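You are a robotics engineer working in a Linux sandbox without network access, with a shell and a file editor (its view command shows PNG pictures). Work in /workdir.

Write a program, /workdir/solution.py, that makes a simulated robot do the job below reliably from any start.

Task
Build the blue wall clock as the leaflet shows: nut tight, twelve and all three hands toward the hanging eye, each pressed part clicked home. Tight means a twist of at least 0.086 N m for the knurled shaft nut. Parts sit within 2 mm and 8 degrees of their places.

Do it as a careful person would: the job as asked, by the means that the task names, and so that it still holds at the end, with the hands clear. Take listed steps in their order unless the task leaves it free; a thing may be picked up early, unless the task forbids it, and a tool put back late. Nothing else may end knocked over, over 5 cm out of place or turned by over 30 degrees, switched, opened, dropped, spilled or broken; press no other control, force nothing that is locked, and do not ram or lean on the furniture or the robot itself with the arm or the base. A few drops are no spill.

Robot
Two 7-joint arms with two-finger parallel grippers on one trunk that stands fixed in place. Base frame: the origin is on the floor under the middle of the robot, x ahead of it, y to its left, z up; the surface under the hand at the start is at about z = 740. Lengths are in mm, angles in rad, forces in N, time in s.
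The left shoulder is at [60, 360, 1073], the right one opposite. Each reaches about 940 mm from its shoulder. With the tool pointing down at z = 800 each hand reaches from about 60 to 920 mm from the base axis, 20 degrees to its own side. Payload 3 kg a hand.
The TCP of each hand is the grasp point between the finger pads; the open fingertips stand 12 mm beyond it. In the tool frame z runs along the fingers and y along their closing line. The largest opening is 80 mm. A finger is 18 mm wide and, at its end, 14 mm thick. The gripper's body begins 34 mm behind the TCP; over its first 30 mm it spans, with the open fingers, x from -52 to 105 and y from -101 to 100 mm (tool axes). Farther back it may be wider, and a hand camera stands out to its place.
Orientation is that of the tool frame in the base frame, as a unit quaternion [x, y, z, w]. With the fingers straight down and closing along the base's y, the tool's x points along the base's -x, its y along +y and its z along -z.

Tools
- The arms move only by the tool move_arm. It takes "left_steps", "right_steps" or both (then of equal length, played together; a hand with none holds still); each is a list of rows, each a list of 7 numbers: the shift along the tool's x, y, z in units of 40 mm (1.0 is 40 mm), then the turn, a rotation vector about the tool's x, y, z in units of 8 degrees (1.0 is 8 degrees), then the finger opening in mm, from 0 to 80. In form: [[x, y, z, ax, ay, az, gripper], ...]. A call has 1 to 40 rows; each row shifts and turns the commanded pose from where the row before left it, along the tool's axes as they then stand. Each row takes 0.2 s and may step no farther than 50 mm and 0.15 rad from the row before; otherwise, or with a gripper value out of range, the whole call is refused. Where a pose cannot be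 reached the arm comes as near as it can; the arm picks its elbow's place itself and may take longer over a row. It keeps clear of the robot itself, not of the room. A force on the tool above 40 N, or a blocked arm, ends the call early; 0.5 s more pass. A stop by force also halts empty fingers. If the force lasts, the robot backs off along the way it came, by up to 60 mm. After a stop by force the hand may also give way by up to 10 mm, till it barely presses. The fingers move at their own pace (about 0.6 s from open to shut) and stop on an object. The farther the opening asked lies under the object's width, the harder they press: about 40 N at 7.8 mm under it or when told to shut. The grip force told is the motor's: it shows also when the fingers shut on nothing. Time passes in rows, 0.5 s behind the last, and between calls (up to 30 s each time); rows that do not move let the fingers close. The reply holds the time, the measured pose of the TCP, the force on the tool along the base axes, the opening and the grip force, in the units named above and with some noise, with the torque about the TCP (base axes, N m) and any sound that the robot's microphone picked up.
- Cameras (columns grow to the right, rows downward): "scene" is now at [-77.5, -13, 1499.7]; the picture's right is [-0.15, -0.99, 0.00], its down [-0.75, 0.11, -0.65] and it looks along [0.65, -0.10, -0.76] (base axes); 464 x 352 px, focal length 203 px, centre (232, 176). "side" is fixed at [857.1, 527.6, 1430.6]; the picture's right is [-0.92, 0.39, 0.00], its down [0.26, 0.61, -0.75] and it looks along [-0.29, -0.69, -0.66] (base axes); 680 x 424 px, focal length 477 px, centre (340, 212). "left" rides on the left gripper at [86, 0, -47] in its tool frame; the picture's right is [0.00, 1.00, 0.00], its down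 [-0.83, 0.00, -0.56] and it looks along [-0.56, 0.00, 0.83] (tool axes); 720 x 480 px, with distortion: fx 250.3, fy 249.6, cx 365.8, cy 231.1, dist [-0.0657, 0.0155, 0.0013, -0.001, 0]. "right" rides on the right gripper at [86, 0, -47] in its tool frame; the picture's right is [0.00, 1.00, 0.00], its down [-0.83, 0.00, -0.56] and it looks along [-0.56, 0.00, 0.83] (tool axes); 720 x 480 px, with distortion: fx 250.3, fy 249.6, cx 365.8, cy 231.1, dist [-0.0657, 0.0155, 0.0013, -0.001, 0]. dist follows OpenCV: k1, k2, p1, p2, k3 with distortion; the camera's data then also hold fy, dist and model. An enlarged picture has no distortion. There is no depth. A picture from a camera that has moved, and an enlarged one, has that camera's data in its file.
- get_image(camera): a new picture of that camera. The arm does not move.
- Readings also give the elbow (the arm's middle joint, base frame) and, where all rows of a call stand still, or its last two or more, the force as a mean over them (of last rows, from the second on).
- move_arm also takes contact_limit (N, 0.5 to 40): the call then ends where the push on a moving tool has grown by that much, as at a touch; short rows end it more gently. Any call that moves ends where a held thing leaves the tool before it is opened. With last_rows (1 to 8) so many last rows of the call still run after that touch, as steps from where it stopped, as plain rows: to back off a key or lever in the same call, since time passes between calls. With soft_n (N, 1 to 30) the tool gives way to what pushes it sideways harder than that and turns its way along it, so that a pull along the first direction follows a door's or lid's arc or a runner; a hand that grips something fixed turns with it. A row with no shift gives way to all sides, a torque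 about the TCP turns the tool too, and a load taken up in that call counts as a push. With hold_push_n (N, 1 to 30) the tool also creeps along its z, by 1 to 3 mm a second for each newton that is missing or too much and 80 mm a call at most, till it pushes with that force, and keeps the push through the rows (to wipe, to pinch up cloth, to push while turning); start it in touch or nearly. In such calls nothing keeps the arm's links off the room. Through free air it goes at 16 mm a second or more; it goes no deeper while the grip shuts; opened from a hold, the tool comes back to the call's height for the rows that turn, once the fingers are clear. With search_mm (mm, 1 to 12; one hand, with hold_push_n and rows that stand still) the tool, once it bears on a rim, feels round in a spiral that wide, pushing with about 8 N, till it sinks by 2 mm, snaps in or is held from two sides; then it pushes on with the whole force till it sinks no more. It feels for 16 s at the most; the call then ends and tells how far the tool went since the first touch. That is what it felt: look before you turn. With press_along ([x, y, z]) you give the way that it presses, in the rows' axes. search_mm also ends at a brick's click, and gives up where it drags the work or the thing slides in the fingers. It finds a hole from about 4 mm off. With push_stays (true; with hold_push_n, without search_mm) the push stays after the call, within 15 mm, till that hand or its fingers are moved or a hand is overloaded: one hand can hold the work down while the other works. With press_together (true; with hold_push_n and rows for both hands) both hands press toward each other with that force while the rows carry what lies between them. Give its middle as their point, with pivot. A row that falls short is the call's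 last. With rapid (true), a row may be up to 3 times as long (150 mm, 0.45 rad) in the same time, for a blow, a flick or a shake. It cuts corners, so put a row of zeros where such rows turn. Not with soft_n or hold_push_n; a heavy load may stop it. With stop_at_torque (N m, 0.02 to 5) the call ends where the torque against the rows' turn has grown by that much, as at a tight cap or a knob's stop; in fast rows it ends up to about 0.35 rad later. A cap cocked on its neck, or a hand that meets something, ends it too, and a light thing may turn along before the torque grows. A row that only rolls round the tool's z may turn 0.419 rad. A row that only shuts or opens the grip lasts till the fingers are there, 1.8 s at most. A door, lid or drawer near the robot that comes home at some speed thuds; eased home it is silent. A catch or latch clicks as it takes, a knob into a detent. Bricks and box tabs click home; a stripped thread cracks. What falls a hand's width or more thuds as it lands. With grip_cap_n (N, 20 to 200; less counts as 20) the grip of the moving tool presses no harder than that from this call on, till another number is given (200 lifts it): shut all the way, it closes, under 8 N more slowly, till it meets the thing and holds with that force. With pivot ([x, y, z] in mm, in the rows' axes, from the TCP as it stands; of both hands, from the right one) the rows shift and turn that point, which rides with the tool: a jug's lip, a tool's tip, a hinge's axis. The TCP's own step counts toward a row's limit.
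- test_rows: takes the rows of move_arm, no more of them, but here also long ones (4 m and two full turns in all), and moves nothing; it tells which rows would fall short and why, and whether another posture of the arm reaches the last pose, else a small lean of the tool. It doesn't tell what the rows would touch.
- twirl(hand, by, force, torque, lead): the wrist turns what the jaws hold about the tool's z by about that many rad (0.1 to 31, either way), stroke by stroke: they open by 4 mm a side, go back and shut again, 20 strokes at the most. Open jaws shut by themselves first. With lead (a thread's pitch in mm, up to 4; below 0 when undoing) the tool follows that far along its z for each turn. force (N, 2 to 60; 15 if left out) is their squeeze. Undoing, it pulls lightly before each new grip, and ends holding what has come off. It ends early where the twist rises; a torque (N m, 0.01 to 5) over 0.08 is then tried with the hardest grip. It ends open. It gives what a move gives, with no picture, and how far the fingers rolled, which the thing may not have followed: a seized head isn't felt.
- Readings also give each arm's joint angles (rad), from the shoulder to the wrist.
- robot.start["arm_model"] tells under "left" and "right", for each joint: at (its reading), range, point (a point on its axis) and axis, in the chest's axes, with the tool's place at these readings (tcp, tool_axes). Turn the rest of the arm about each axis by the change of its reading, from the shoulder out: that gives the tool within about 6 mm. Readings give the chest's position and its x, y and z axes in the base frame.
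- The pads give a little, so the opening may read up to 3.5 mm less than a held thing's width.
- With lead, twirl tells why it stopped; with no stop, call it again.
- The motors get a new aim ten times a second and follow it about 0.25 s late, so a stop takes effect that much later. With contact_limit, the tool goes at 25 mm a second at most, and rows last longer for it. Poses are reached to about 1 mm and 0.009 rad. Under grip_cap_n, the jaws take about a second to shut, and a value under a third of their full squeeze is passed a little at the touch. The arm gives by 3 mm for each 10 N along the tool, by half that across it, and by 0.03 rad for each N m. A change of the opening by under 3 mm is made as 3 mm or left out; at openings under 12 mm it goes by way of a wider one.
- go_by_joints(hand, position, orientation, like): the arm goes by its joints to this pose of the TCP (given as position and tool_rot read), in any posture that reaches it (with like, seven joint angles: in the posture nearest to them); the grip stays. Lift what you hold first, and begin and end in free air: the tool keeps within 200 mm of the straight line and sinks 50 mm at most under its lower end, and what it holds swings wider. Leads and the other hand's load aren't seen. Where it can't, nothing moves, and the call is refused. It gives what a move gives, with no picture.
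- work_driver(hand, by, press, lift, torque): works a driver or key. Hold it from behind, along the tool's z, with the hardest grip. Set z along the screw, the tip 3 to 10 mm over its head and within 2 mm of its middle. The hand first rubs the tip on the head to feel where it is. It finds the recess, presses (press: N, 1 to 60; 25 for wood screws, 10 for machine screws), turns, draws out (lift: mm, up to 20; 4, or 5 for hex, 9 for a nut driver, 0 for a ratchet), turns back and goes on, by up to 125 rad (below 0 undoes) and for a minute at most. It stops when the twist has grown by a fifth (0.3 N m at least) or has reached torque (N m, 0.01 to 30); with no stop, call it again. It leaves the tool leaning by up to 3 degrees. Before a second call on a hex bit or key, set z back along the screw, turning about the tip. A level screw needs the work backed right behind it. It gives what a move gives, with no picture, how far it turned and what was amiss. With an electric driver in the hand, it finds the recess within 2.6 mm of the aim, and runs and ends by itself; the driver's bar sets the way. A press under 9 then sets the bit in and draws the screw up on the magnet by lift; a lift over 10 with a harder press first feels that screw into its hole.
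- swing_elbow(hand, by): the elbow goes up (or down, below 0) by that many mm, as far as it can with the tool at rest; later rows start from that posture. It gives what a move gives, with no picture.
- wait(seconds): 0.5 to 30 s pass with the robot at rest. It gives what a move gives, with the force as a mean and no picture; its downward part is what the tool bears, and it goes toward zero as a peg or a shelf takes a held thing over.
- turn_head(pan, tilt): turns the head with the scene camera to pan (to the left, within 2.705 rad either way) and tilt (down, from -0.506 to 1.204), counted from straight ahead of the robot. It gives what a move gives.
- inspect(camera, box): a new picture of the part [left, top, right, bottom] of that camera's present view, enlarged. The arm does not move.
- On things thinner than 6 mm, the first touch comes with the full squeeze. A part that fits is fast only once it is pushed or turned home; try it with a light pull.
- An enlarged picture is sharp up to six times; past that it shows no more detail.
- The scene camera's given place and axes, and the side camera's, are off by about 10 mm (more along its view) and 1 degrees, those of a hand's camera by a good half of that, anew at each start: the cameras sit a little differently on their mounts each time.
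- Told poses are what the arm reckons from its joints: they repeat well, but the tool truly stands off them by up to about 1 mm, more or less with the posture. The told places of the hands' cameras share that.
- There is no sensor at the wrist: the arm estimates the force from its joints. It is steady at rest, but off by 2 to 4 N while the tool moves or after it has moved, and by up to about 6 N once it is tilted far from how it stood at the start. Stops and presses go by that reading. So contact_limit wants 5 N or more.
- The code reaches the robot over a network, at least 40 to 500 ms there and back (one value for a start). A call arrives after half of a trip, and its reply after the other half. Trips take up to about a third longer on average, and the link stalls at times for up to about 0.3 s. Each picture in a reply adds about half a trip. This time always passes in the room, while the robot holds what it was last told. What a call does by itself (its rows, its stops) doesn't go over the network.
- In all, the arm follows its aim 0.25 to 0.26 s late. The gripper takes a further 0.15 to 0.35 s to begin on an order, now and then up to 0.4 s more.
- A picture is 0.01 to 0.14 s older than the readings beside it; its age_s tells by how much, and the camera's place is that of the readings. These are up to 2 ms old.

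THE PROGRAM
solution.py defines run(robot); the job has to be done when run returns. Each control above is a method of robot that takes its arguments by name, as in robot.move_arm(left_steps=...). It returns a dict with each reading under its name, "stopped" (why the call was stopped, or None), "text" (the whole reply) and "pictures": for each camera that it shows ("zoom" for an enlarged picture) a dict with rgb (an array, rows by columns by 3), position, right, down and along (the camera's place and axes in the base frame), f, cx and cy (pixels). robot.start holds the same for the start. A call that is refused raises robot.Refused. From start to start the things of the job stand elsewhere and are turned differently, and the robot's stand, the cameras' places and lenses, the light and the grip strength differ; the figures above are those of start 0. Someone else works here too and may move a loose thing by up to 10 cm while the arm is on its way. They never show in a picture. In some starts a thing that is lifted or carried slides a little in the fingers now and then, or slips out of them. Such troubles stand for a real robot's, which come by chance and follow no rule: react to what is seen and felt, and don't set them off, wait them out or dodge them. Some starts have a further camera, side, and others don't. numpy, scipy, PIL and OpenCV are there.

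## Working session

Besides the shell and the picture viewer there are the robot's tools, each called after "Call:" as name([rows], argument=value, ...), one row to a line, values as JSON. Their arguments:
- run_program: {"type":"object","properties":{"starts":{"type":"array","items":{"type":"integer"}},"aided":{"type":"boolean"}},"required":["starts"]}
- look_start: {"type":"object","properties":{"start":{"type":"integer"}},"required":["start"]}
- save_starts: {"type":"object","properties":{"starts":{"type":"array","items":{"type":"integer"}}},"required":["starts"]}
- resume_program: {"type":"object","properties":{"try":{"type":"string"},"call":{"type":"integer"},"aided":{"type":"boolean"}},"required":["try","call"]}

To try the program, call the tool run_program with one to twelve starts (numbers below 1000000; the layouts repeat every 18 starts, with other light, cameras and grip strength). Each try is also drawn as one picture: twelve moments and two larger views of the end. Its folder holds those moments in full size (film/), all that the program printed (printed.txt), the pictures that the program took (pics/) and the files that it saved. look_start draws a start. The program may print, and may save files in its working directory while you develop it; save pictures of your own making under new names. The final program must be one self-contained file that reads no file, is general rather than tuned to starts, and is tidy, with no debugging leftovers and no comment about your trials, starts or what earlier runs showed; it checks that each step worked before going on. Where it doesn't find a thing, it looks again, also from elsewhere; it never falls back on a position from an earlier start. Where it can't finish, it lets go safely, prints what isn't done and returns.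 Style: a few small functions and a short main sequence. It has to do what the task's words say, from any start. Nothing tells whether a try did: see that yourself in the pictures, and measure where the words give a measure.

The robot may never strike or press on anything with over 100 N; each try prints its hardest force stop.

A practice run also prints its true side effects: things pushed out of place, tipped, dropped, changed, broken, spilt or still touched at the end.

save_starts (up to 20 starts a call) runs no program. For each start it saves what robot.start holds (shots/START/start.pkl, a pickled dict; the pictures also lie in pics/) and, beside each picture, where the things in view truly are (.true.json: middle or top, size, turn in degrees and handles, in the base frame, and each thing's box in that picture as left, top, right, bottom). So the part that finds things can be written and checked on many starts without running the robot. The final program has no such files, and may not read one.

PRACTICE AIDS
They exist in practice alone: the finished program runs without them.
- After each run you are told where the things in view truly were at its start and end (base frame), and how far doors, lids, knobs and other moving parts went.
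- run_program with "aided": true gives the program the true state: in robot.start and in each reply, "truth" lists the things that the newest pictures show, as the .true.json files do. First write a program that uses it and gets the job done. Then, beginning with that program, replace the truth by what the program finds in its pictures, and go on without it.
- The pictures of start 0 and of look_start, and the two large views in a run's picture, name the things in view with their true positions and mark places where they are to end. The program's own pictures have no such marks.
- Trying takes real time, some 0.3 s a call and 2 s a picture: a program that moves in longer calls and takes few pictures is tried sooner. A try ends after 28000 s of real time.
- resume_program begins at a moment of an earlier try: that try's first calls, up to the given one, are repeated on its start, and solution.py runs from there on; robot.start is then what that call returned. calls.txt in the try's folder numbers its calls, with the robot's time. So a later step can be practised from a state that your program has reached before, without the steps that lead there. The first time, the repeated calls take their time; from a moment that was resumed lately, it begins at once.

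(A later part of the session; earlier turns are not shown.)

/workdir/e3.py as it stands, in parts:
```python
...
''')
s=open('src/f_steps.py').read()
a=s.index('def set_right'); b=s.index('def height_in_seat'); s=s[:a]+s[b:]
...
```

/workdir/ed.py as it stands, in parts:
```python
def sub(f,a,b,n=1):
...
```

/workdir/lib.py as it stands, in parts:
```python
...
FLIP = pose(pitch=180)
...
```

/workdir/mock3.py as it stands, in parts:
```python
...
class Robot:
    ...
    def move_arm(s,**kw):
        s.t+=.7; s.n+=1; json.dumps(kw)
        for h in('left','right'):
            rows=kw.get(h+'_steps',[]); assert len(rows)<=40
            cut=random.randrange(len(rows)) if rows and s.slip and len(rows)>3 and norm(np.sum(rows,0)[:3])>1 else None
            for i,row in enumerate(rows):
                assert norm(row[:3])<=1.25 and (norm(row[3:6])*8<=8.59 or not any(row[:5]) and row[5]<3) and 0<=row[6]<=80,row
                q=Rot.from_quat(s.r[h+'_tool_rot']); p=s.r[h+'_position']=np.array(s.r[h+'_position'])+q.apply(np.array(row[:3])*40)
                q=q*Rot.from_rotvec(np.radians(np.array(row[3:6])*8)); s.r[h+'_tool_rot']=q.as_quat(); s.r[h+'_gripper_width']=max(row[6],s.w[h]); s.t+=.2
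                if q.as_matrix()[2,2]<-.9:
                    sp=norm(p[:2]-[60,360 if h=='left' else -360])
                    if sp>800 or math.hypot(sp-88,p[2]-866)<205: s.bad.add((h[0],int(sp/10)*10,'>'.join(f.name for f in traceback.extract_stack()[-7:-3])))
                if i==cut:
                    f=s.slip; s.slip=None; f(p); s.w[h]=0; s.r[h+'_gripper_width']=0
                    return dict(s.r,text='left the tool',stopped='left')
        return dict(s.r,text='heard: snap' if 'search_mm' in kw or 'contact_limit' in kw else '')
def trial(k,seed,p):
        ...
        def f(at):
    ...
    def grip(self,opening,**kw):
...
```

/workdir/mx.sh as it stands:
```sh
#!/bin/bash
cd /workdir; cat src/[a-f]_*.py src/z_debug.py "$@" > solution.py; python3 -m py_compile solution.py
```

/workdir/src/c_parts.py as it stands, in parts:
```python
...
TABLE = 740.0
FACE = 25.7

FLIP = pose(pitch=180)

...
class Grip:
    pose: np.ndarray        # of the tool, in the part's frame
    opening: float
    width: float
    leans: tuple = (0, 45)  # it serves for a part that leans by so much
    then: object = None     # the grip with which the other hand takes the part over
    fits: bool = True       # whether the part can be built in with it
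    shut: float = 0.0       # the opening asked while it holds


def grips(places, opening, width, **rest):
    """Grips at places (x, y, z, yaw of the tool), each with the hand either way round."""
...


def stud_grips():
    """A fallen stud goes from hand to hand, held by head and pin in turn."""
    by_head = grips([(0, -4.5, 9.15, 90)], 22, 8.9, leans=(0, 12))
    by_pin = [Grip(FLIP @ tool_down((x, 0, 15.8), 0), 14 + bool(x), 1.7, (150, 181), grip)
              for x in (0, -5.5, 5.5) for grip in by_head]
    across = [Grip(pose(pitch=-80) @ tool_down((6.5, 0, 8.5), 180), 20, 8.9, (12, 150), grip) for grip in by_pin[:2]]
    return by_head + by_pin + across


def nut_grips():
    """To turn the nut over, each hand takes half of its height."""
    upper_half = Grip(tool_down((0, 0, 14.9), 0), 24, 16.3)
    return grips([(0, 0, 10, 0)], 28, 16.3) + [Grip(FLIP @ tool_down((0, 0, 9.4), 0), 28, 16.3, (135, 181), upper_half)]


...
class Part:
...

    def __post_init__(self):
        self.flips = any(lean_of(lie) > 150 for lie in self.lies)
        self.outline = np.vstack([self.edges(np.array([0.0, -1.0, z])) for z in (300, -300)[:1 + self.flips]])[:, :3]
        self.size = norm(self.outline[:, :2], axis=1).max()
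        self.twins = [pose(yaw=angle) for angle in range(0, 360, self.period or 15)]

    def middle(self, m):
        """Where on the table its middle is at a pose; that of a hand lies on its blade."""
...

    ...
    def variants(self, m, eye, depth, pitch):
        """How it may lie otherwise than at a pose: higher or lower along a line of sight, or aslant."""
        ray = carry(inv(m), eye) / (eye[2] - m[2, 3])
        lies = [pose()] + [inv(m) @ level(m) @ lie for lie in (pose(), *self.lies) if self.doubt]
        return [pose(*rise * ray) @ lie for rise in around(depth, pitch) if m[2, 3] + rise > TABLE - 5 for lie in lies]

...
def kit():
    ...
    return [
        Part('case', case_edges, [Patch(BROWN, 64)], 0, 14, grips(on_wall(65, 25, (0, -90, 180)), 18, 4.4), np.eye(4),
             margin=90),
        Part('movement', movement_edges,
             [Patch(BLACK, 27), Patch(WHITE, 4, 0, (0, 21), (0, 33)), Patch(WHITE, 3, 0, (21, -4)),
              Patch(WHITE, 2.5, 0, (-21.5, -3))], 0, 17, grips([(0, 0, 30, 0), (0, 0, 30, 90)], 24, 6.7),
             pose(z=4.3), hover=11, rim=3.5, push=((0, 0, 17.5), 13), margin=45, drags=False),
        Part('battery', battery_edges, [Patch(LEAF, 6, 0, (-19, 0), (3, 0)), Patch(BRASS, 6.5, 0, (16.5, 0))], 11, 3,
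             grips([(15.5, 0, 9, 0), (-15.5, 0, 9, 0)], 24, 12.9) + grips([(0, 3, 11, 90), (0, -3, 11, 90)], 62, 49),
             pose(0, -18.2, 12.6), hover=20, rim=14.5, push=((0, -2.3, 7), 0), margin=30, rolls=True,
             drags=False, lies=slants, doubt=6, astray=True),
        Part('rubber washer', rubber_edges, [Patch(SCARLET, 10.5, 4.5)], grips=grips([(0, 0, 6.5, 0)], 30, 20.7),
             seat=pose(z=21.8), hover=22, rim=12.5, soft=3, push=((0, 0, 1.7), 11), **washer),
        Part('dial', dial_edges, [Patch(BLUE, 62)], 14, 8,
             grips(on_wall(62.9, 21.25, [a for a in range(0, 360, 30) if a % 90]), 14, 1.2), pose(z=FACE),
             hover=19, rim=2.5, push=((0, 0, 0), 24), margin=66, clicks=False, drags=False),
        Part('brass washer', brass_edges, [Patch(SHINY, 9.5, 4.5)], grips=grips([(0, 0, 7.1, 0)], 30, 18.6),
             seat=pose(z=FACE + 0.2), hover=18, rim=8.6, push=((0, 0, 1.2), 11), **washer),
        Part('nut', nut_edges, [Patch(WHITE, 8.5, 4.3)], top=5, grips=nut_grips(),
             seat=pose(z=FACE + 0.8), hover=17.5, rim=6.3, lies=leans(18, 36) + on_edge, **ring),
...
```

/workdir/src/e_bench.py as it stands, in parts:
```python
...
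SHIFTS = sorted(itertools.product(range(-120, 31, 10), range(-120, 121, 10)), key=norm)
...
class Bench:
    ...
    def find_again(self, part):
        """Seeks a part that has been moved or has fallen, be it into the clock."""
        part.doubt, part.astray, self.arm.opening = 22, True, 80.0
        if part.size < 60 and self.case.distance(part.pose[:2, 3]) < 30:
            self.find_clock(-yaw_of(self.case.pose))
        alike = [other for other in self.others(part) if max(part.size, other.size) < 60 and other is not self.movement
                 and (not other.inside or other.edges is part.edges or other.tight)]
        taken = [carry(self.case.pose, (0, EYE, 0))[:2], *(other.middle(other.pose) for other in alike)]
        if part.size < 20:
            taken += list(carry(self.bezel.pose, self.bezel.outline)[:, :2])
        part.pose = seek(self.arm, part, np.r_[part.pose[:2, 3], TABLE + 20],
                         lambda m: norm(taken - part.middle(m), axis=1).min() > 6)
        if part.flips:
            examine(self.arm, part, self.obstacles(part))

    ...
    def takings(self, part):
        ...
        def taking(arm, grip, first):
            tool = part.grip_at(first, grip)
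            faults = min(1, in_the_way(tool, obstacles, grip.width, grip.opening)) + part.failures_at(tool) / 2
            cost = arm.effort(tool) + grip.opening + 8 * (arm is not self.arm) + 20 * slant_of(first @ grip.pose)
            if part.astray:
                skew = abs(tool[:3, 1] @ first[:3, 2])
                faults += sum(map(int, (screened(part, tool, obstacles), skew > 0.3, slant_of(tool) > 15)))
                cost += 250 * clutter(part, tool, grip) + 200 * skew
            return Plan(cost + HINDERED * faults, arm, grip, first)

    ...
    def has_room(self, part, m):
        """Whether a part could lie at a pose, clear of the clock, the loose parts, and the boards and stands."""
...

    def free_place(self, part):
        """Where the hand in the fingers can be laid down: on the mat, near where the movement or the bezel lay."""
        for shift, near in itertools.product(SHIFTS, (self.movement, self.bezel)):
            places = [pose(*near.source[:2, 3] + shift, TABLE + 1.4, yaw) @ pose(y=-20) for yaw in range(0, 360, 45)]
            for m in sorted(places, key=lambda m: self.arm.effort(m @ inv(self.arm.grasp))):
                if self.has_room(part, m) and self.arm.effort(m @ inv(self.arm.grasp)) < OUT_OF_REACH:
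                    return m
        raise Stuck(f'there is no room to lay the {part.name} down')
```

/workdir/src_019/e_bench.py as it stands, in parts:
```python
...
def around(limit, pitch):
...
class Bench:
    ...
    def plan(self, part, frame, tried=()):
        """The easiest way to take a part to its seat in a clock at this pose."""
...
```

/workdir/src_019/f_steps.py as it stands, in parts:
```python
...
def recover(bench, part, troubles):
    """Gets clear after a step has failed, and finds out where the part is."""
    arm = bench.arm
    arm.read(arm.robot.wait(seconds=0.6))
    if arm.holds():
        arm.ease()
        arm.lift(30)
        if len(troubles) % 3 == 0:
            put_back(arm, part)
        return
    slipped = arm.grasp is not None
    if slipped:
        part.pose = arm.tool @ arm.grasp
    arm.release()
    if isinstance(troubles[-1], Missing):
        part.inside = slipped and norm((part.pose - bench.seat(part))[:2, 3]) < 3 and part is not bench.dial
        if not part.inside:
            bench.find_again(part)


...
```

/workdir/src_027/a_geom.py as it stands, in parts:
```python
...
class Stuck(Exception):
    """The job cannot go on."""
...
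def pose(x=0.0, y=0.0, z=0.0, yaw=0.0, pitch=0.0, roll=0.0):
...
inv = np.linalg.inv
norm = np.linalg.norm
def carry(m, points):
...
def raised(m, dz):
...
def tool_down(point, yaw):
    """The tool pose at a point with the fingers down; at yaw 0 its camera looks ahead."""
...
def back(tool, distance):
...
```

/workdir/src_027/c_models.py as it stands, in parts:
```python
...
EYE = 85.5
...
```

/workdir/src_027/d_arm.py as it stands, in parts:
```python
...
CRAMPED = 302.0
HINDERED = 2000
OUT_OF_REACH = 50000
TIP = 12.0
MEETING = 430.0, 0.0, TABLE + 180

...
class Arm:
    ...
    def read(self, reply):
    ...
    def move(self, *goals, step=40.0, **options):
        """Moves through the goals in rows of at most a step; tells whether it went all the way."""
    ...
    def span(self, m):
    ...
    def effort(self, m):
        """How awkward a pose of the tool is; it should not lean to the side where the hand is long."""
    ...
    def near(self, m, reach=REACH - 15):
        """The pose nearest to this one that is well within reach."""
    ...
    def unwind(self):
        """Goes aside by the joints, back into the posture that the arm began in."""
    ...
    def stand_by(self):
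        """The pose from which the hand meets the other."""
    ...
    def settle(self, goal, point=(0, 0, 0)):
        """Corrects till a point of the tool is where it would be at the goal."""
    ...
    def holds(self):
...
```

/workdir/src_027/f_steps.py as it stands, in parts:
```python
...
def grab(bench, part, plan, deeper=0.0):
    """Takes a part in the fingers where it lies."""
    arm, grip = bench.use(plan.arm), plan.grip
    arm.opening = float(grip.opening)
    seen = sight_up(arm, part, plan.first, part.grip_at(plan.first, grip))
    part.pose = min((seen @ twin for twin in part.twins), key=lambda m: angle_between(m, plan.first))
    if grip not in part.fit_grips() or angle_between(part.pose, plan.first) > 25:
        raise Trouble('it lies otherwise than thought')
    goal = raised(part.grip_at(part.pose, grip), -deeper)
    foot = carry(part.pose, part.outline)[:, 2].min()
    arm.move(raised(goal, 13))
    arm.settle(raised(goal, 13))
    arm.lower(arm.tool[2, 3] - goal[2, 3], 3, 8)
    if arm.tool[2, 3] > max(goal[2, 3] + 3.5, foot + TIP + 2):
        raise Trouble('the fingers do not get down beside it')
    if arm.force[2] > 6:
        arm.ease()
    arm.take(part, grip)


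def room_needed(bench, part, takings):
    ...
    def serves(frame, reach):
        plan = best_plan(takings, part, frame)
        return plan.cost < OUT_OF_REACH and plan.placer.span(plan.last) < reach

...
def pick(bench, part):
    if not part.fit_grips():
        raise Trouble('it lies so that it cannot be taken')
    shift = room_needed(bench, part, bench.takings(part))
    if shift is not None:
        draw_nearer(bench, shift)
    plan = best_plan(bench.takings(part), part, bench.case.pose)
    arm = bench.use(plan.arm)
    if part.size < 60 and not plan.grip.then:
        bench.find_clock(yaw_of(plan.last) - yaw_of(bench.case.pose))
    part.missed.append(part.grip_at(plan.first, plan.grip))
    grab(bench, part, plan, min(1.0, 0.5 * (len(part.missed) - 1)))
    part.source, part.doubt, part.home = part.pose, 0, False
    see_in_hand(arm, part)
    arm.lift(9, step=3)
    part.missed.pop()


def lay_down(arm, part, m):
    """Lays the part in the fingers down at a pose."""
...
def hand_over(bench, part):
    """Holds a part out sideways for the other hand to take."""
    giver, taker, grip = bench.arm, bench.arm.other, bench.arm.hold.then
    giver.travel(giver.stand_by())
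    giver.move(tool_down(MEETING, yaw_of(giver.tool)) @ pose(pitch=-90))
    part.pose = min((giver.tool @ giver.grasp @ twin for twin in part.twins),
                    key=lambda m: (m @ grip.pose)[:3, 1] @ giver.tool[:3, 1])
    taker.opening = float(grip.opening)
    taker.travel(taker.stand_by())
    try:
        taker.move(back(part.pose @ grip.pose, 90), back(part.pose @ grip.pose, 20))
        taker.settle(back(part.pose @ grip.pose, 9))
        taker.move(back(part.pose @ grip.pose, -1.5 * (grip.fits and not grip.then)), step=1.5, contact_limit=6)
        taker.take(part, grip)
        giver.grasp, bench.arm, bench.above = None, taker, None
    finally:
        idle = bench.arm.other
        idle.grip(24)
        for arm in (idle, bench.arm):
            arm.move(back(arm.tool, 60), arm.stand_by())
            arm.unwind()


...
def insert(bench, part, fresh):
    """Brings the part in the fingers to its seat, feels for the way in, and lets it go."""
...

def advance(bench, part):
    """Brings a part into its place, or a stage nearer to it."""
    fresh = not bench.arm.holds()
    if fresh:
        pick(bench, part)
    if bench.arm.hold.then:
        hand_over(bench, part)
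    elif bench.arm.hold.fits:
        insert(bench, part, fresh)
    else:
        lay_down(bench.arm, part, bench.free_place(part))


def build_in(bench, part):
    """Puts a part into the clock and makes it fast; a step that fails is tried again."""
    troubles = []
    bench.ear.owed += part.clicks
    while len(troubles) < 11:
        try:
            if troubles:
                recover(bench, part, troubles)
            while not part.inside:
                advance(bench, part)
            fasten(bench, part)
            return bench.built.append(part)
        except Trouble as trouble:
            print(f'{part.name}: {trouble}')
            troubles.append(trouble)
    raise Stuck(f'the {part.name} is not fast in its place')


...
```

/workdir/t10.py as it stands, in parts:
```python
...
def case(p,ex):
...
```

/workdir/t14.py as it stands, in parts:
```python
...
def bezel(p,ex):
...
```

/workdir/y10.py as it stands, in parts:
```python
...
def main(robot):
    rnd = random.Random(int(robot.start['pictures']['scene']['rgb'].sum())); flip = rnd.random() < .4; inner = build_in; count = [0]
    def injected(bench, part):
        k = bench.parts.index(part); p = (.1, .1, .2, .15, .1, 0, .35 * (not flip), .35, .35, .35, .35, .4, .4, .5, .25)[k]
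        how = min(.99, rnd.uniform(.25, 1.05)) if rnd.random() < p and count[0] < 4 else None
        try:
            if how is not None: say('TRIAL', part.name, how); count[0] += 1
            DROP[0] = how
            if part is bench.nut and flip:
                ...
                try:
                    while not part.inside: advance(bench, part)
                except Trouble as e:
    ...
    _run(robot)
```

```bash
cd /workdir
python3 - <<'E'
from ed import sub
# A
sub('c_p', """        return [pose(*rise * ray) @ lie for rise in around(depth, pitch) if m[2, 3] + rise > TABLE - 5 for lie in lies]""",
"""        rises = [rise for rise in around(depth, pitch) if rise >= 0 or m[2, 3] + rise > TABLE - 5]
        return [pose(*rise * ray) @ lie for rise in rises for lie in lies]""")
# grips
sub('c_p', """FACE = 25.7

FLIP""", """FACE = 25.7
HINDERED, DETOUR, OUT_OF_REACH = 2000, 20000, 50000  # what such a way of taking a part costs
FLIP""")
sub('d_', """HINDERED = 2000
OUT_OF_REACH = 50000
""", "")
sub('d_', "MEETING = 430.0, 0.0, TABLE + 180", "MEETING = 540.0, 0.0, TABLE + 185")
sub('c_p', """    shut: float = 0.0       # the opening asked while it holds
""", """    shut: float = 0.0       # the opening asked while it holds
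    cost: float = 0.0
""")
sub('c_p', """    by_pin = [Grip(FLIP @ tool_down((x, 0, 15.8), 0), 14 + bool(x), 1.7, (150, 181), grip)""",
"""    by_pin = [Grip(FLIP @ tool_down((x, 0, 15.8), 0), 14, 1.7, (150, 181), grip, cost=abs(x))""")
sub('c_p', "tool_down((6.5, 0, 8.5), 180), 20, 8.9", "tool_down((7.3, 0, 8.5), 180), 20, 8.9")
sub('c_p', """def nut_grips():
""", """def ring_grips(height, opening, width):
    \"\"\"Where there is little room, a ring is taken off its middle, and with the fingers less open.\"\"\"
    return grips([(0, 0, height, 0)], opening, width) + grips([(5, 0, height, 0)], opening - 4, width, cost=100)


def nut_grips():
""")
sub('c_p', "return grips([(0, 0, 10, 0)], 28, 16.3) + [Grip(FLIP @ tool_down((0, 0, 9.4), 0)", "return ring_grips(10, 28, 16.3) + [Grip(FLIP @ tool_down((0, 0, 9), 0)")
sub('c_p', "grips=grips([(0, 0, 6.5, 0)], 30, 20.7)", "grips=ring_grips(6.5, 30, 20.7)")
sub('c_p', "grips([(0, 3, 11, 90), (0, -3, 11, 90)], 62, 49),", "grips([(0, 3, 11, 90), (0, -3, 11, 90)], 62, 49, cost=38),")
sub('c_p', """    def __post_init__(self):
""", """    def __post_init__(self):
        self.grips += [dataclasses.replace(grip, then=None, fits=False, cost=DETOUR) for grip in self.grips if grip.then]
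""")
sub('e_', "cost = arm.effort(tool) + grip.opening + 8", "cost = arm.effort(tool) + grip.cost + 8")
sub('e_', """        if part.flips:
            examine""", """        if part.flips or not part.period:
            examine""")
sub('e_', """    \"\"\"Looks at a fallen part from its side, which tells which way up it lies.\"\"\"""", """    \"\"\"Looks at a fallen part from its side, which tells how it leans and which way up it lies.\"\"\"""")
sub('e_', """        taken = [carry(self.case.pose, (0, EYE, 0))[:2], *(other.middle(other.pose) for other in alike)]
        if part.size < 20:
            taken += list(carry(self.bezel.pose, self.bezel.outline)[:, :2])
""", """        taken = [carry(self.case.pose, (0, EYE, 0))[:2], *(other.middle(other.pose) for other in alike)]
        if part.size < 20:
            taken += [*carry(self.bezel.pose, self.bezel.outline)[:, :2], *(other.pose[:2, 3] for other in alike)]
""")
old = open('src/e_bench.py').read(); i = old.index('    def free_place')
open('src/e_bench.py', 'w').write(old[:i] + '''    def free_place(self, part):
        """Where the part in the fingers can be laid down for either arm, near where the movement or the bezel lay."""
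        def option(near, shift, yaw):
            m = tool_down((0, 0, 0), yaw) @ self.arm.grasp
            m = pose(*near.source[:2, 3] + shift - part.middle(m), TABLE - carry(m, part.outline)[:, 2].min()) @ m
            return self.arm.effort(m @ inv(self.arm.grasp)) + norm(shift) + 9 * max(0, self.arm.other.span(m) - 740), m

        options = itertools.starmap(option, itertools.product((self.movement, self.bezel), SHIFTS[::2], range(0, 360, 45)))
        for cost, m in sorted(options, key=lambda pair: pair[0]):
            if cost < OUT_OF_REACH and self.has_room(part, m):
                return m
        raise Stuck(f'there is no room to lay the {part.name} down')
''')
sub('f_', """    arm.move(raised(goal, 13))
    arm.settle(raised(goal, 13))
""", """    clear = raised(goal, 24 if part.astray else 13)
    arm.move(clear)
    arm.settle(clear)
""")
sub('f_', "return plan.cost < OUT_OF_REACH and plan.placer", "return plan.cost < DETOUR and plan.placer")
sub('f_', "grab(bench, part, plan, min(1.0, 0.5 * (len(part.missed) - 1)))", "grab(bench, part, plan, 0.0 if plan.grip.then else min(1.0, 0.5 * (len(part.missed) - 1)))")
sub('f_', """    part.pose = min((giver.tool @ giver.grasp @ twin for twin in part.twins),
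                    key=lambda m: (m @ grip.pose)[:3, 1] @ giver.tool[:3, 1])
""", """    closing = lambda m: (m @ grip.pose)[:3, 1]
    part.pose = min((giver.tool @ giver.grasp @ twin for twin in part.twins), key=lambda m: closing(m) @ giver.tool[:3, 1])
    if not part.period:  # the pads have set it square
        square = Rotation.from_rotvec(np.cross(giver.tool[:3, 1], closing(part.pose)))
        part.pose[:3, :3] = square.as_matrix() @ part.pose[:3, :3]
""")
sub('f_', """        for arm in (idle, bench.arm):
            arm.move(back(arm.tool, 60), arm.stand_by())
            arm.unwind()
""", """        for arm in (idle, bench.arm):
            arm.move(back(arm.tool, 60), arm.stand_by())
        idle.unwind()
""")
old = open('src/f_steps.py').read(); i = old.index('def advance'); j = old.index('def build_in')
open('src/f_steps.py', 'w').write(old[:i] + '''def put_in(bench, part):
    """Brings a part into its place, if need be by way of the other hand or the mat."""
    for _ in range(7):
        fresh = not bench.arm.holds()
        if fresh:
            pick(bench, part)
        if bench.arm.hold.then:
            hand_over(bench, part)
        elif bench.arm.hold.fits:
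            return insert(bench, part, fresh)
        else:
            lay_down(bench.arm, part, bench.free_place(part))
    raise Stuck(f'no arm can bring the {part.name} to its place')


''' + old[j:])
sub('f_', """            while not part.inside:
                advance(bench, part)
""", """            if not part.inside:
                put_in(bench, part)
""")
E
sed -i 's/while not part.inside: advance(bench, part)/put_in(bench, part)/' y10.py; cat lib.py | head; ./mk.sh src/[a-f]_*.py; timeout 500 python3 -u mock3.py 12 2>&1 | cut -c1-330 | tail -30
```

```text
from dev import *
for _f in sorted(glob.glob('/workdir/src/[a-f]_*.py')): exec(open(_f).read())
NOM = pose(86.2, 0, -47.4); NOM[:3, :3] = Rot.from_euler('zxy', [90, 0, -34.27], degrees=True).as_matrix()
def toolof(e):
    c = e['pic']; m = np.eye(4); m[:3, :3] = Rot.from_matrix(np.c_[c['right'], c['down'], c['along']]).as_matrix() @ NOM[:3, :3].T
    m[:3, 3] = e['rep'][e['arm'] + '_position']; return m
def draw(view, m, model, crop=None, zoom=1):
    im = np.clip(view.rgb, 0, 255).astype(np.uint8).copy()
    E = placed(m, model(carry(inv(m), view.eye)))
    off, st, uv, n = view.edge_offsets(E, 3)
7 207 803s [] nutL stuL stuL stuL [stud 90] <stud at 6: it is not seen in its seat> <stud at 6: it is not seen in its seat> <stud at 6: it is not seen in its seat> <stud at 6: it is not seen in its seat> <stud at 6: it is not seen in its seat> <stud at 6: it is not seen in its seat> <stud at 6: it is not seen in its seat> <stud 
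8 208 684s [] stuL stuR stuL stuL [stud 180] <stud at 6: it is not seen in its seat> <stud at 6: it is not seen in its seat> <stud at 6: it is not seen in its seat> <stud at 6: it is not seen in its seat> <stud at 6: it is not seen in its seat> <stud at 6: it is not seen in its seat> <stud at 6: it is not seen in its seat> <stud
12 212 478s [] movL batL rubL diaL [dial 0] diaL braL nutL stuL [stud 90] stuR [stud 90] <Stopped: unseen stud at 12. Not done: stud at 12, stud at 3, stud at 6, stud at 9, short hand, long hand, sweep hand, bezel>
17 217 85s [] movL batL [battery 0] <Stopped: unseen battery. Not done: battery, rubber washer, dial, brass washer, nut, stud at 12, stud at 3, stud at 6, stud at 9, short hand, long hand, sweep hand, bezel>
1 301 1046s [] lonL lonL sweL [sweep 0] sweL [sweep 0] <sweep hand: it is not seen in its seat> <sweep hand: it is not seen in its seat> <sweep hand: it is not seen in its seat> <sweep hand: it is not seen in its seat> <sweep hand: it is not seen in its seat> <sweep hand: it is not seen in its seat> <sweep hand: it is not seen i
7 307 676s [] stuR stuR shoR lonR [long 0] <long hand: it is not seen in its seat> <long hand: it is not seen in its seat> <long hand: it is not seen in its seat> <long hand: it is not seen in its seat> <long hand: it is not seen in its seat> <long hand: it is not seen in its seat> <long hand: it is not seen in its seat> <long h
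15 415 1075s [] lonL [long 180] lonL lonR [long 180] lonR [long 0] <long hand: it is not seen in its seat> <long hand: it is not seen in its seat> <long hand: it is not seen in its seat> <long hand: it is not seen in its seat> <long hand: it is not seen in its seat> <long hand: it is not seen in its seat> <long hand: it is not s
2 502 670s [] nutL stuL stuL stuL [stud 49] <stud at 6: it is not seen in its seat> <stud at 6: it is not seen in its seat> <stud at 6: it is not seen in its seat> <stud at 6: it is not seen in its seat> <stud at 6: it is not seen in its seat> <stud at 6: it is not seen in its seat> <stud at 6: it is not seen in its seat> <stud 
6 506 846s [] lonL [long 0] lonL sweL [sweep 0] <sweep hand: it is not seen in its seat> <sweep hand: it is not seen in its seat> <sweep hand: it is not seen in its seat> <sweep hand: it is not seen in its seat> <sweep hand: it is not seen in its seat> <sweep hand: it is not seen in its seat> <sweep hand: it is not seen in its s
11 511 1019s [] stuL shoL lonL [long 0] lonL [long 0] <long hand: it is not seen in its seat> <long hand: it is not seen in its seat> <long hand: it is not seen in its seat> <long hand: it is not seen in its seat> <long hand: it is not seen in its seat> <long hand: it is not seen in its seat> <long hand: it is not seen in its se
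12 512 137s [] movL [movement 0] <movement: it is not seen in its seat> <movement: it is not seen in its seat> <movement: it is not seen in its seat> <movement: it is not seen in its seat> <movement: it is not seen in its seat> <movement: it is not seen in its seat> <movement: it is not seen in its seat> <movement: it is not see
0 600 610s [] stuL DRAG diaL stuL [stud 90] <stud at 9: it is not seen in its seat> <stud at 9: it is not seen in its seat> <stud at 9: it is not seen in its seat> <stud at 9: it is not seen in its seat> <stud at 9: it is not seen in its seat> <stud at 9: it is not seen in its seat> <stud at 9: it is not seen in its seat> <stud 
4 604 146s [] movR [movement 0] <movement: it is not seen in its seat> <movement: it is not seen in its seat> <movement: it is not seen in its seat> <movement: it is not seen in its seat> <movement: it is not seen in its seat> <movement: it is not seen in its seat> <movement: it is not seen in its seat> <movement: it is not seen
12 612 174s [] movL batL [battery 0] <battery: it is not seen in its seat> <battery: it is not seen in its seat> <battery: it is not seen in its seat> <battery: it is not seen in its seat> <battery: it is not seen in its seat> <battery: it is not seen in its seat> <battery: it is not seen in its seat> <battery: it is not seen in
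13 613 834s [] stuL stuL shoL lonL [long 0] <long hand: it is not seen in its seat> <long hand: it is not seen in its seat> <long hand: it is not seen in its seat> <long hand: it is not seen in its seat> <long hand: it is not seen in its seat> <long hand: it is not seen in its seat> <long hand: it is not seen in its seat> <long 
17 617 556s [] [nut 0] <nut: it is not seen in its seat> nutL stuL [stud 49] <stud at 12: it is not seen in its seat> <stud at 12: it is not seen in its seat> <stud at 12: it is not seen in its seat> <stud at 12: it is not seen in its seat> <stud at 12: it is not seen in its seat> <stud at 12: it is not seen in its seat> <stud a
6 706 1071s [] stuL stuL shoL lonL [long 180] <long hand: it is not seen in its seat> <long hand: it is not seen in its seat> <long hand: it is not seen in its seat> <long hand: it is not seen in its seat> <long hand: it is not seen in its seat> <long hand: it is not seen in its seat> <long hand: it is not seen in its seat> <lon
8 708 149s [] movL [movement 0] <movement: it is not seen in its seat> <movement: it is not seen in its seat> <movement: it is not seen in its seat> <movement: it is not seen in its seat> <movement: it is not seen in its seat> <movement: it is not seen in its seat> <movement: it is not seen in its seat> <movement: it is not seen
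15 715 972s [] stuL stuR shoR lonR [long 0] <long hand: it is not seen in its seat> <long hand: it is not seen in its seat> <long hand: it is not seen in its seat> <long hand: it is not seen in its seat> <long hand: it is not seen in its seat> <long hand: it is not seen in its seat> <long hand: it is not seen in its seat> <long 
3 803 551s [] braL nutL stuL stuR [stud 49] <stud at 3: it is not seen in its seat> <stud at 3: it is not seen in its seat> <stud at 3: it is not seen in its seat> <stud at 3: it is not seen in its seat> <stud at 3: it is not seen in its seat> <stud at 3: it is not seen in its seat> <stud at 3: it is not seen in its seat> <stud 
5 805 520s [] diaL braL nutL stuL [stud 90] <stud at 12: it is not seen in its seat> <stud at 12: it is not seen in its seat> <stud at 12: it is not seen in its seat> <stud at 12: it is not seen in its seat> <stud at 12: it is not seen in its seat> <stud at 12: it is not seen in its seat> <stud at 12: it is not seen in its seat>
9 909 1471s [] [short 0] shoL lonL sweL [sweep 0] <sweep hand: it is not seen in its seat> <sweep hand: it is not seen in its seat> <sweep hand: it is not seen in its seat> <sweep hand: it is not seen in its seat> <sweep hand: it is not seen in its seat> <sweep hand: it is not seen in its seat> <sweep hand: it is not seen in its
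9 1009 178s [] movL [movement 0] movL [movement 0] movL [movement 0] <movement: it is not seen in its seat> <movement: it is not seen in its seat> <movement: it is not seen in its seat> <movement: it is not seen in its seat> <movement: it is not seen in its seat> <movement: it is not seen in its seat> <movement: it is not seen i
11 1011 956s [] DRAG diaL sweR bezR [bezel 0] <bezel: it is not seen in its seat> <bezel: it is not seen in its seat> <bezel: it is not seen in its seat> <bezel: it is not seen in its seat> <bezel: it is not seen in its seat> <bezel: it is not seen in its seat> <bezel: it is not seen in its seat> <bezel: it is not seen in its se
12 1012 616s [] <brass washer: it is not seen in its seat> braL nutL stuL [stud 49] <stud at 12: it is not seen in its seat> <stud at 12: it is not seen in its seat> <stud at 12: it is not seen in its seat> <stud at 12: it is not seen in its seat> <stud at 12: it is not seen in its seat> <stud at 12: it is not seen in its seat> 
13 1013 1485s [] [sweep 180] sweL [sweep 180] sweL sweR sweL [sweep 0] <sweep hand: it is not seen in its seat> <sweep hand: it is not seen in its seat> <sweep hand: it is not seen in its seat> <sweep hand: it is not seen in its seat> <sweep hand: it is not seen in its seat> <sweep hand: it is not seen in its seat> <sweep hand: 
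1 1101 732s [] stuR stuR stuR stuR [stud 180] <stud at 9: it is not seen in its seat> <stud at 9: it is not seen in its seat> <stud at 9: it is not seen in its seat> <stud at 9: it is not seen in its seat> <stud at 9: it is not seen in its seat> <stud at 9: it is not seen in its seat> <stud at 9: it is not seen in its seat> <stu
11 1111 1005s [] diaL sweR bezR [bezel 0] bezR [bezel 0] <bezel: it is not seen in its seat> <bezel: it is not seen in its seat> <bezel: it is not seen in its seat> <bezel: it is not seen in its seat> <bezel: it is not seen in its seat> <bezel: it is not seen in its seat> <bezel: it is not seen in its seat> <bezel: it is not see
13 1113 727s [] stuL stuL shoL lonL [long 0] <long hand: it is not seen in its seat> <long hand: it is not seen in its seat> <long hand: it is not seen in its seat> <long hand: it is not seen in its seat> <long hand: it is not seen in its seat> <long hand: it is not seen in its seat> <long hand: it is not seen in its seat> <long
179 216
```

```bash
cd /workdir && python3 - <<'E'
s=open('mock3.py').read()
s=s.replace("""text='heard: snap' if 'search_mm' in kw or 'contact_limit' in kw else '')""","""text='heard: snap' if ('search_mm' in kw or 'contact_limit' in kw) and any(f.name in ('insert','push') for f in traceback.extract_stack()) else '')""")
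open('mock3.py','w').write(s)
E
sed -n 60,90p mock3.py | cut -c1-260; timeout 550 python3 -u mock3.py 6 2>&1 | sed -E 's/(<[^>]*> )\1+/\1.. /g' | cut -c1-300 | tail -14
```

```text
    def dn(b,s): out.append(f'DRAG'); d0(b,s)
    G.update(wood_near=lambda *a:np.zeros((0,3)),clutter=lambda *a:0,seek=seek,see=see,see_in_hand=lambda *a:None,fit=lambda s,m,*a:(m,1),reconcile=lambda p,s,ms:ms[1],locate=lambda s,m,*a,**k:(m,1),draw_nearer=dn,print=lambda *a:out.append('<'+' '.join(a)[:20
    st=G.setdefault('_stay',Arm.stay)
    def stay(self,sec,**kw):
        if 'search_mm' in kw: self.lift(-13 if R.w[self.side]==16.3 else -3)
        st(self,sec,**kw)
    Arm.stay=stay
    try: G['run'](R)
    except Exception: out.append(traceback.format_exc())
    ok='built' in out[-1]
    if not ok or R.bad or V: print(k,seed,f'{R.t:.0f}s',sorted(R.bad)[-1:],' '.join(out[-16:] if not V else out))
    return ok
V='-v' in sys.argv
res=[trial(k,s*100+k,.25) for s in range(int(sys.argv[1])) for k in range(18)]
print(sum(res),len(res))
9 9 1047s [] [stud 180] <stud at 12: it is not seen in its seat> stuL [stud 180] stuL [stud 90] stuL [stud 49] stuL stuR stuL [stud 180] <stud at 12: it is not seen in its seat> stuL [stud 49] <Stopped: the stud at 12 is not fast in its place. Not done: stud at 12, stud at 3, stud at 6, stud at 9, s
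8 108 467s [] movL [movement 0] movL batL [battery 0] batL rubL [rubber 0] rubL diaL braL nutL stuL [stud 49] <Stopped: unseen stud at 12. Not done: stud at 12, stud at 3, stud at 6, stud at 9, short hand, long hand, sweep hand, bezel>
12 212 478s [] movL batL rubL diaL [dial 0] diaL braL nutL stuL [stud 90] stuR [stud 90] <Stopped: unseen stud at 12. Not done: stud at 12, stud at 3, stud at 6, stud at 9, short hand, long hand, sweep hand, bezel>
17 217 85s [] movL batL [battery 0] <Stopped: unseen battery. Not done: battery, rubber washer, dial, brass washer, nut, stud at 12, stud at 3, stud at 6, stud at 9, short hand, long hand, sweep hand, bezel>
12 512 967s [] [stud 49] <stud at 3: it is not seen in its seat> stuL stuR stuL [stud 49] <stud at 3: it is not seen in its seat> stuR stuL stuR stuR [stud 180] <stud at 6: it is not seen in its seat> stuR [stud 180] <Stopped: unseen stud at 6. Not done: stud at 6, stud at 9, short hand, long hand, 
103 108
```

```bash
cd /workdir && diff -r src_027 src | head -200
```

```text
diff -r src_027/c_parts.py src/c_parts.py
7c7
< 
---
> HINDERED, DETOUR, OUT_OF_REACH = 2000, 20000, 50000  # what such a way of taking a part costs
19a20
>     cost: float = 0.0
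30c31
<     by_pin = [Grip(FLIP @ tool_down((x, 0, 15.8), 0), 14 + bool(x), 1.7, (150, 181), grip)
---
>     by_pin = [Grip(FLIP @ tool_down((x, 0, 15.8), 0), 14, 1.7, (150, 181), grip, cost=abs(x))
32c33
<     across = [Grip(pose(pitch=-80) @ tool_down((6.5, 0, 8.5), 180), 20, 8.9, (12, 150), grip) for grip in by_pin[:2]]
---
>     across = [Grip(pose(pitch=-80) @ tool_down((7.3, 0, 8.5), 180), 20, 8.9, (12, 150), grip) for grip in by_pin[:2]]
35a37,41
> def ring_grips(height, opening, width):
>     """Where there is little room, a ring is taken off its middle, and with the fingers less open."""
>     return grips([(0, 0, height, 0)], opening, width) + grips([(5, 0, height, 0)], opening - 4, width, cost=100)
> 
> 
39c45
<     return grips([(0, 0, 10, 0)], 28, 16.3) + [Grip(FLIP @ tool_down((0, 0, 9.4), 0), 28, 16.3, (135, 181), upper_half)]
---
>     return ring_grips(10, 28, 16.3) + [Grip(FLIP @ tool_down((0, 0, 9), 0), 28, 16.3, (135, 181), upper_half)]
85a92
>         self.grips += [dataclasses.replace(grip, then=None, fits=False, cost=DETOUR) for grip in self.grips if grip.then]
120c127,128
<         return [pose(*rise * ray) @ lie for rise in around(depth, pitch) if m[2, 3] + rise > TABLE - 5 for lie in lies]
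---
>         rises = [rise for rise in around(depth, pitch) if rise >= 0 or m[2, 3] + rise > TABLE - 5]
>         return [pose(*rise * ray) @ lie for rise in rises for lie in lies]
148c156
<              grips([(15.5, 0, 9, 0), (-15.5, 0, 9, 0)], 24, 12.9) + grips([(0, 3, 11, 90), (0, -3, 11, 90)], 62, 49),
---
>              grips([(15.5, 0, 9, 0), (-15.5, 0, 9, 0)], 24, 12.9) + grips([(0, 3, 11, 90), (0, -3, 11, 90)], 62, 49, cost=38),
151c159
<         Part('rubber washer', rubber_edges, [Patch(SCARLET, 10.5, 4.5)], grips=grips([(0, 0, 6.5, 0)], 30, 20.7),
---
>         Part('rubber washer', rubber_edges, [Patch(SCARLET, 10.5, 4.5)], grips=ring_grips(6.5, 30, 20.7),
diff -r src_027/d_arm.py src/d_arm.py
8,9d7
< HINDERED = 2000
< OUT_OF_REACH = 50000
11c9
< MEETING = 430.0, 0.0, TABLE + 180
---
> MEETING = 540.0, 0.0, TABLE + 185
diff -r src_027/e_bench.py src/e_bench.py
128c128
<     """Looks at a fallen part from its side, which tells which way up it lies."""
---
>     """Looks at a fallen part from its side, which tells how it leans and which way up it lies."""
229c229
<             taken += list(carry(self.bezel.pose, self.bezel.outline)[:, :2])
---
>             taken += [*carry(self.bezel.pose, self.bezel.outline)[:, :2], *(other.pose[:2, 3] for other in alike)]
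232c232
<         if part.flips:
---
>         if part.flips or not part.period:
276c276
<             cost = arm.effort(tool) + grip.opening + 8 * (arm is not self.arm) + 20 * slant_of(first @ grip.pose)
---
>             cost = arm.effort(tool) + grip.cost + 8 * (arm is not self.arm) + 20 * slant_of(first @ grip.pose)
297,302c297,306
<         """Where the hand in the fingers can be laid down: on the mat, near where the movement or the bezel lay."""
<         for shift, near in itertools.product(SHIFTS, (self.movement, self.bezel)):
<             places = [pose(*near.source[:2, 3] + shift, TABLE + 1.4, yaw) @ pose(y=-20) for yaw in range(0, 360, 45)]
<             for m in sorted(places, key=lambda m: self.arm.effort(m @ inv(self.arm.grasp))):
<                 if self.has_room(part, m) and self.arm.effort(m @ inv(self.arm.grasp)) < OUT_OF_REACH:
<                     return m
---
>         """Where the part in the fingers can be laid down for either arm, near where the movement or the bezel lay."""
>         def option(near, shift, yaw):
>             m = tool_down((0, 0, 0), yaw) @ self.arm.grasp
>             m = pose(*near.source[:2, 3] + shift - part.middle(m), TABLE - carry(m, part.outline)[:, 2].min()) @ m
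>             return self.arm.effort(m @ inv(self.arm.grasp)) + norm(shift) + 9 * max(0, self.arm.other.span(m) - 740), m
> 
>         options = itertools.starmap(option, itertools.product((self.movement, self.bezel), SHIFTS[::2], range(0, 360, 45)))
>         for cost, m in sorted(options, key=lambda pair: pair[0]):
>             if cost < OUT_OF_REACH and self.has_room(part, m):
>                 return m
diff -r src_027/f_steps.py src/f_steps.py
24,25c24,26
<     arm.move(raised(goal, 13))
<     arm.settle(raised(goal, 13))
---
>     clear = raised(goal, 24 if part.astray else 13)
>     arm.move(clear)
>     arm.settle(clear)
38c39
<         return plan.cost < OUT_OF_REACH and plan.placer.span(plan.last) < reach
---
>         return plan.cost < DETOUR and plan.placer.span(plan.last) < reach
108c109
<     grab(bench, part, plan, min(1.0, 0.5 * (len(part.missed) - 1)))
---
>     grab(bench, part, plan, 0.0 if plan.grip.then else min(1.0, 0.5 * (len(part.missed) - 1)))
128,129c129,133
<     part.pose = min((giver.tool @ giver.grasp @ twin for twin in part.twins),
<                     key=lambda m: (m @ grip.pose)[:3, 1] @ giver.tool[:3, 1])
---
>     closing = lambda m: (m @ grip.pose)[:3, 1]
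>     part.pose = min((giver.tool @ giver.grasp @ twin for twin in part.twins), key=lambda m: closing(m) @ giver.tool[:3, 1])
>     if not part.period:  # the pads have set it square
>         square = Rotation.from_rotvec(np.cross(giver.tool[:3, 1], closing(part.pose)))
>         part.pose[:3, :3] = square.as_matrix() @ part.pose[:3, :3]
143c147
<             arm.unwind()
---
>         idle.unwind()
328,338c332,344
< def advance(bench, part):
<     """Brings a part into its place, or a stage nearer to it."""
<     fresh = not bench.arm.holds()
<     if fresh:
<         pick(bench, part)
<     if bench.arm.hold.then:
<         hand_over(bench, part)
<     elif bench.arm.hold.fits:
<         insert(bench, part, fresh)
<     else:
<         lay_down(bench.arm, part, bench.free_place(part))
---
> def put_in(bench, part):
>     """Brings a part into its place, if need be by way of the other hand or the mat."""
>     for _ in range(7):
>         fresh = not bench.arm.holds()
>         if fresh:
>             pick(bench, part)
>         if bench.arm.hold.then:
>             hand_over(bench, part)
>         elif bench.arm.hold.fits:
>             return insert(bench, part, fresh)
>         else:
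>             lay_down(bench.arm, part, bench.free_place(part))
>     raise Stuck(f'no arm can bring the {part.name} to its place')
349,350c355,356
<             while not part.inside:
<                 advance(bench, part)
---
>             if not part.inside:
>                 put_in(bench, part)
```

```bash
cd /workdir && sed -e 's/flip = rnd.random() < .4/flip = rnd.random() < .45/' -e 's/p = (.1, .1, .2, .15, .1, 0, .35 \* (not flip), .35, .35, .35, .35, .4, .4, .5, .25)\[k\]/p = (0, .05, .15, .5, .05, 0, .35 * (not flip), .45, .45, .45, .45, .4, .4, .4, .1)[k]/' -e 's/how = min(.99, rnd.uniform(.25, 1.05)) if/how = min(.99, rnd.uniform(.55, .85) if k == 3 else rnd.uniform(.25, 1.0)) if/' -e 's/count\[0\] < 4/count[0] < 5/' y10.py > y11.py && diff y10.py y11.py | grep -c '^>' && ./mx.sh y11.py && cp -r src src_028
```

```text
3
```

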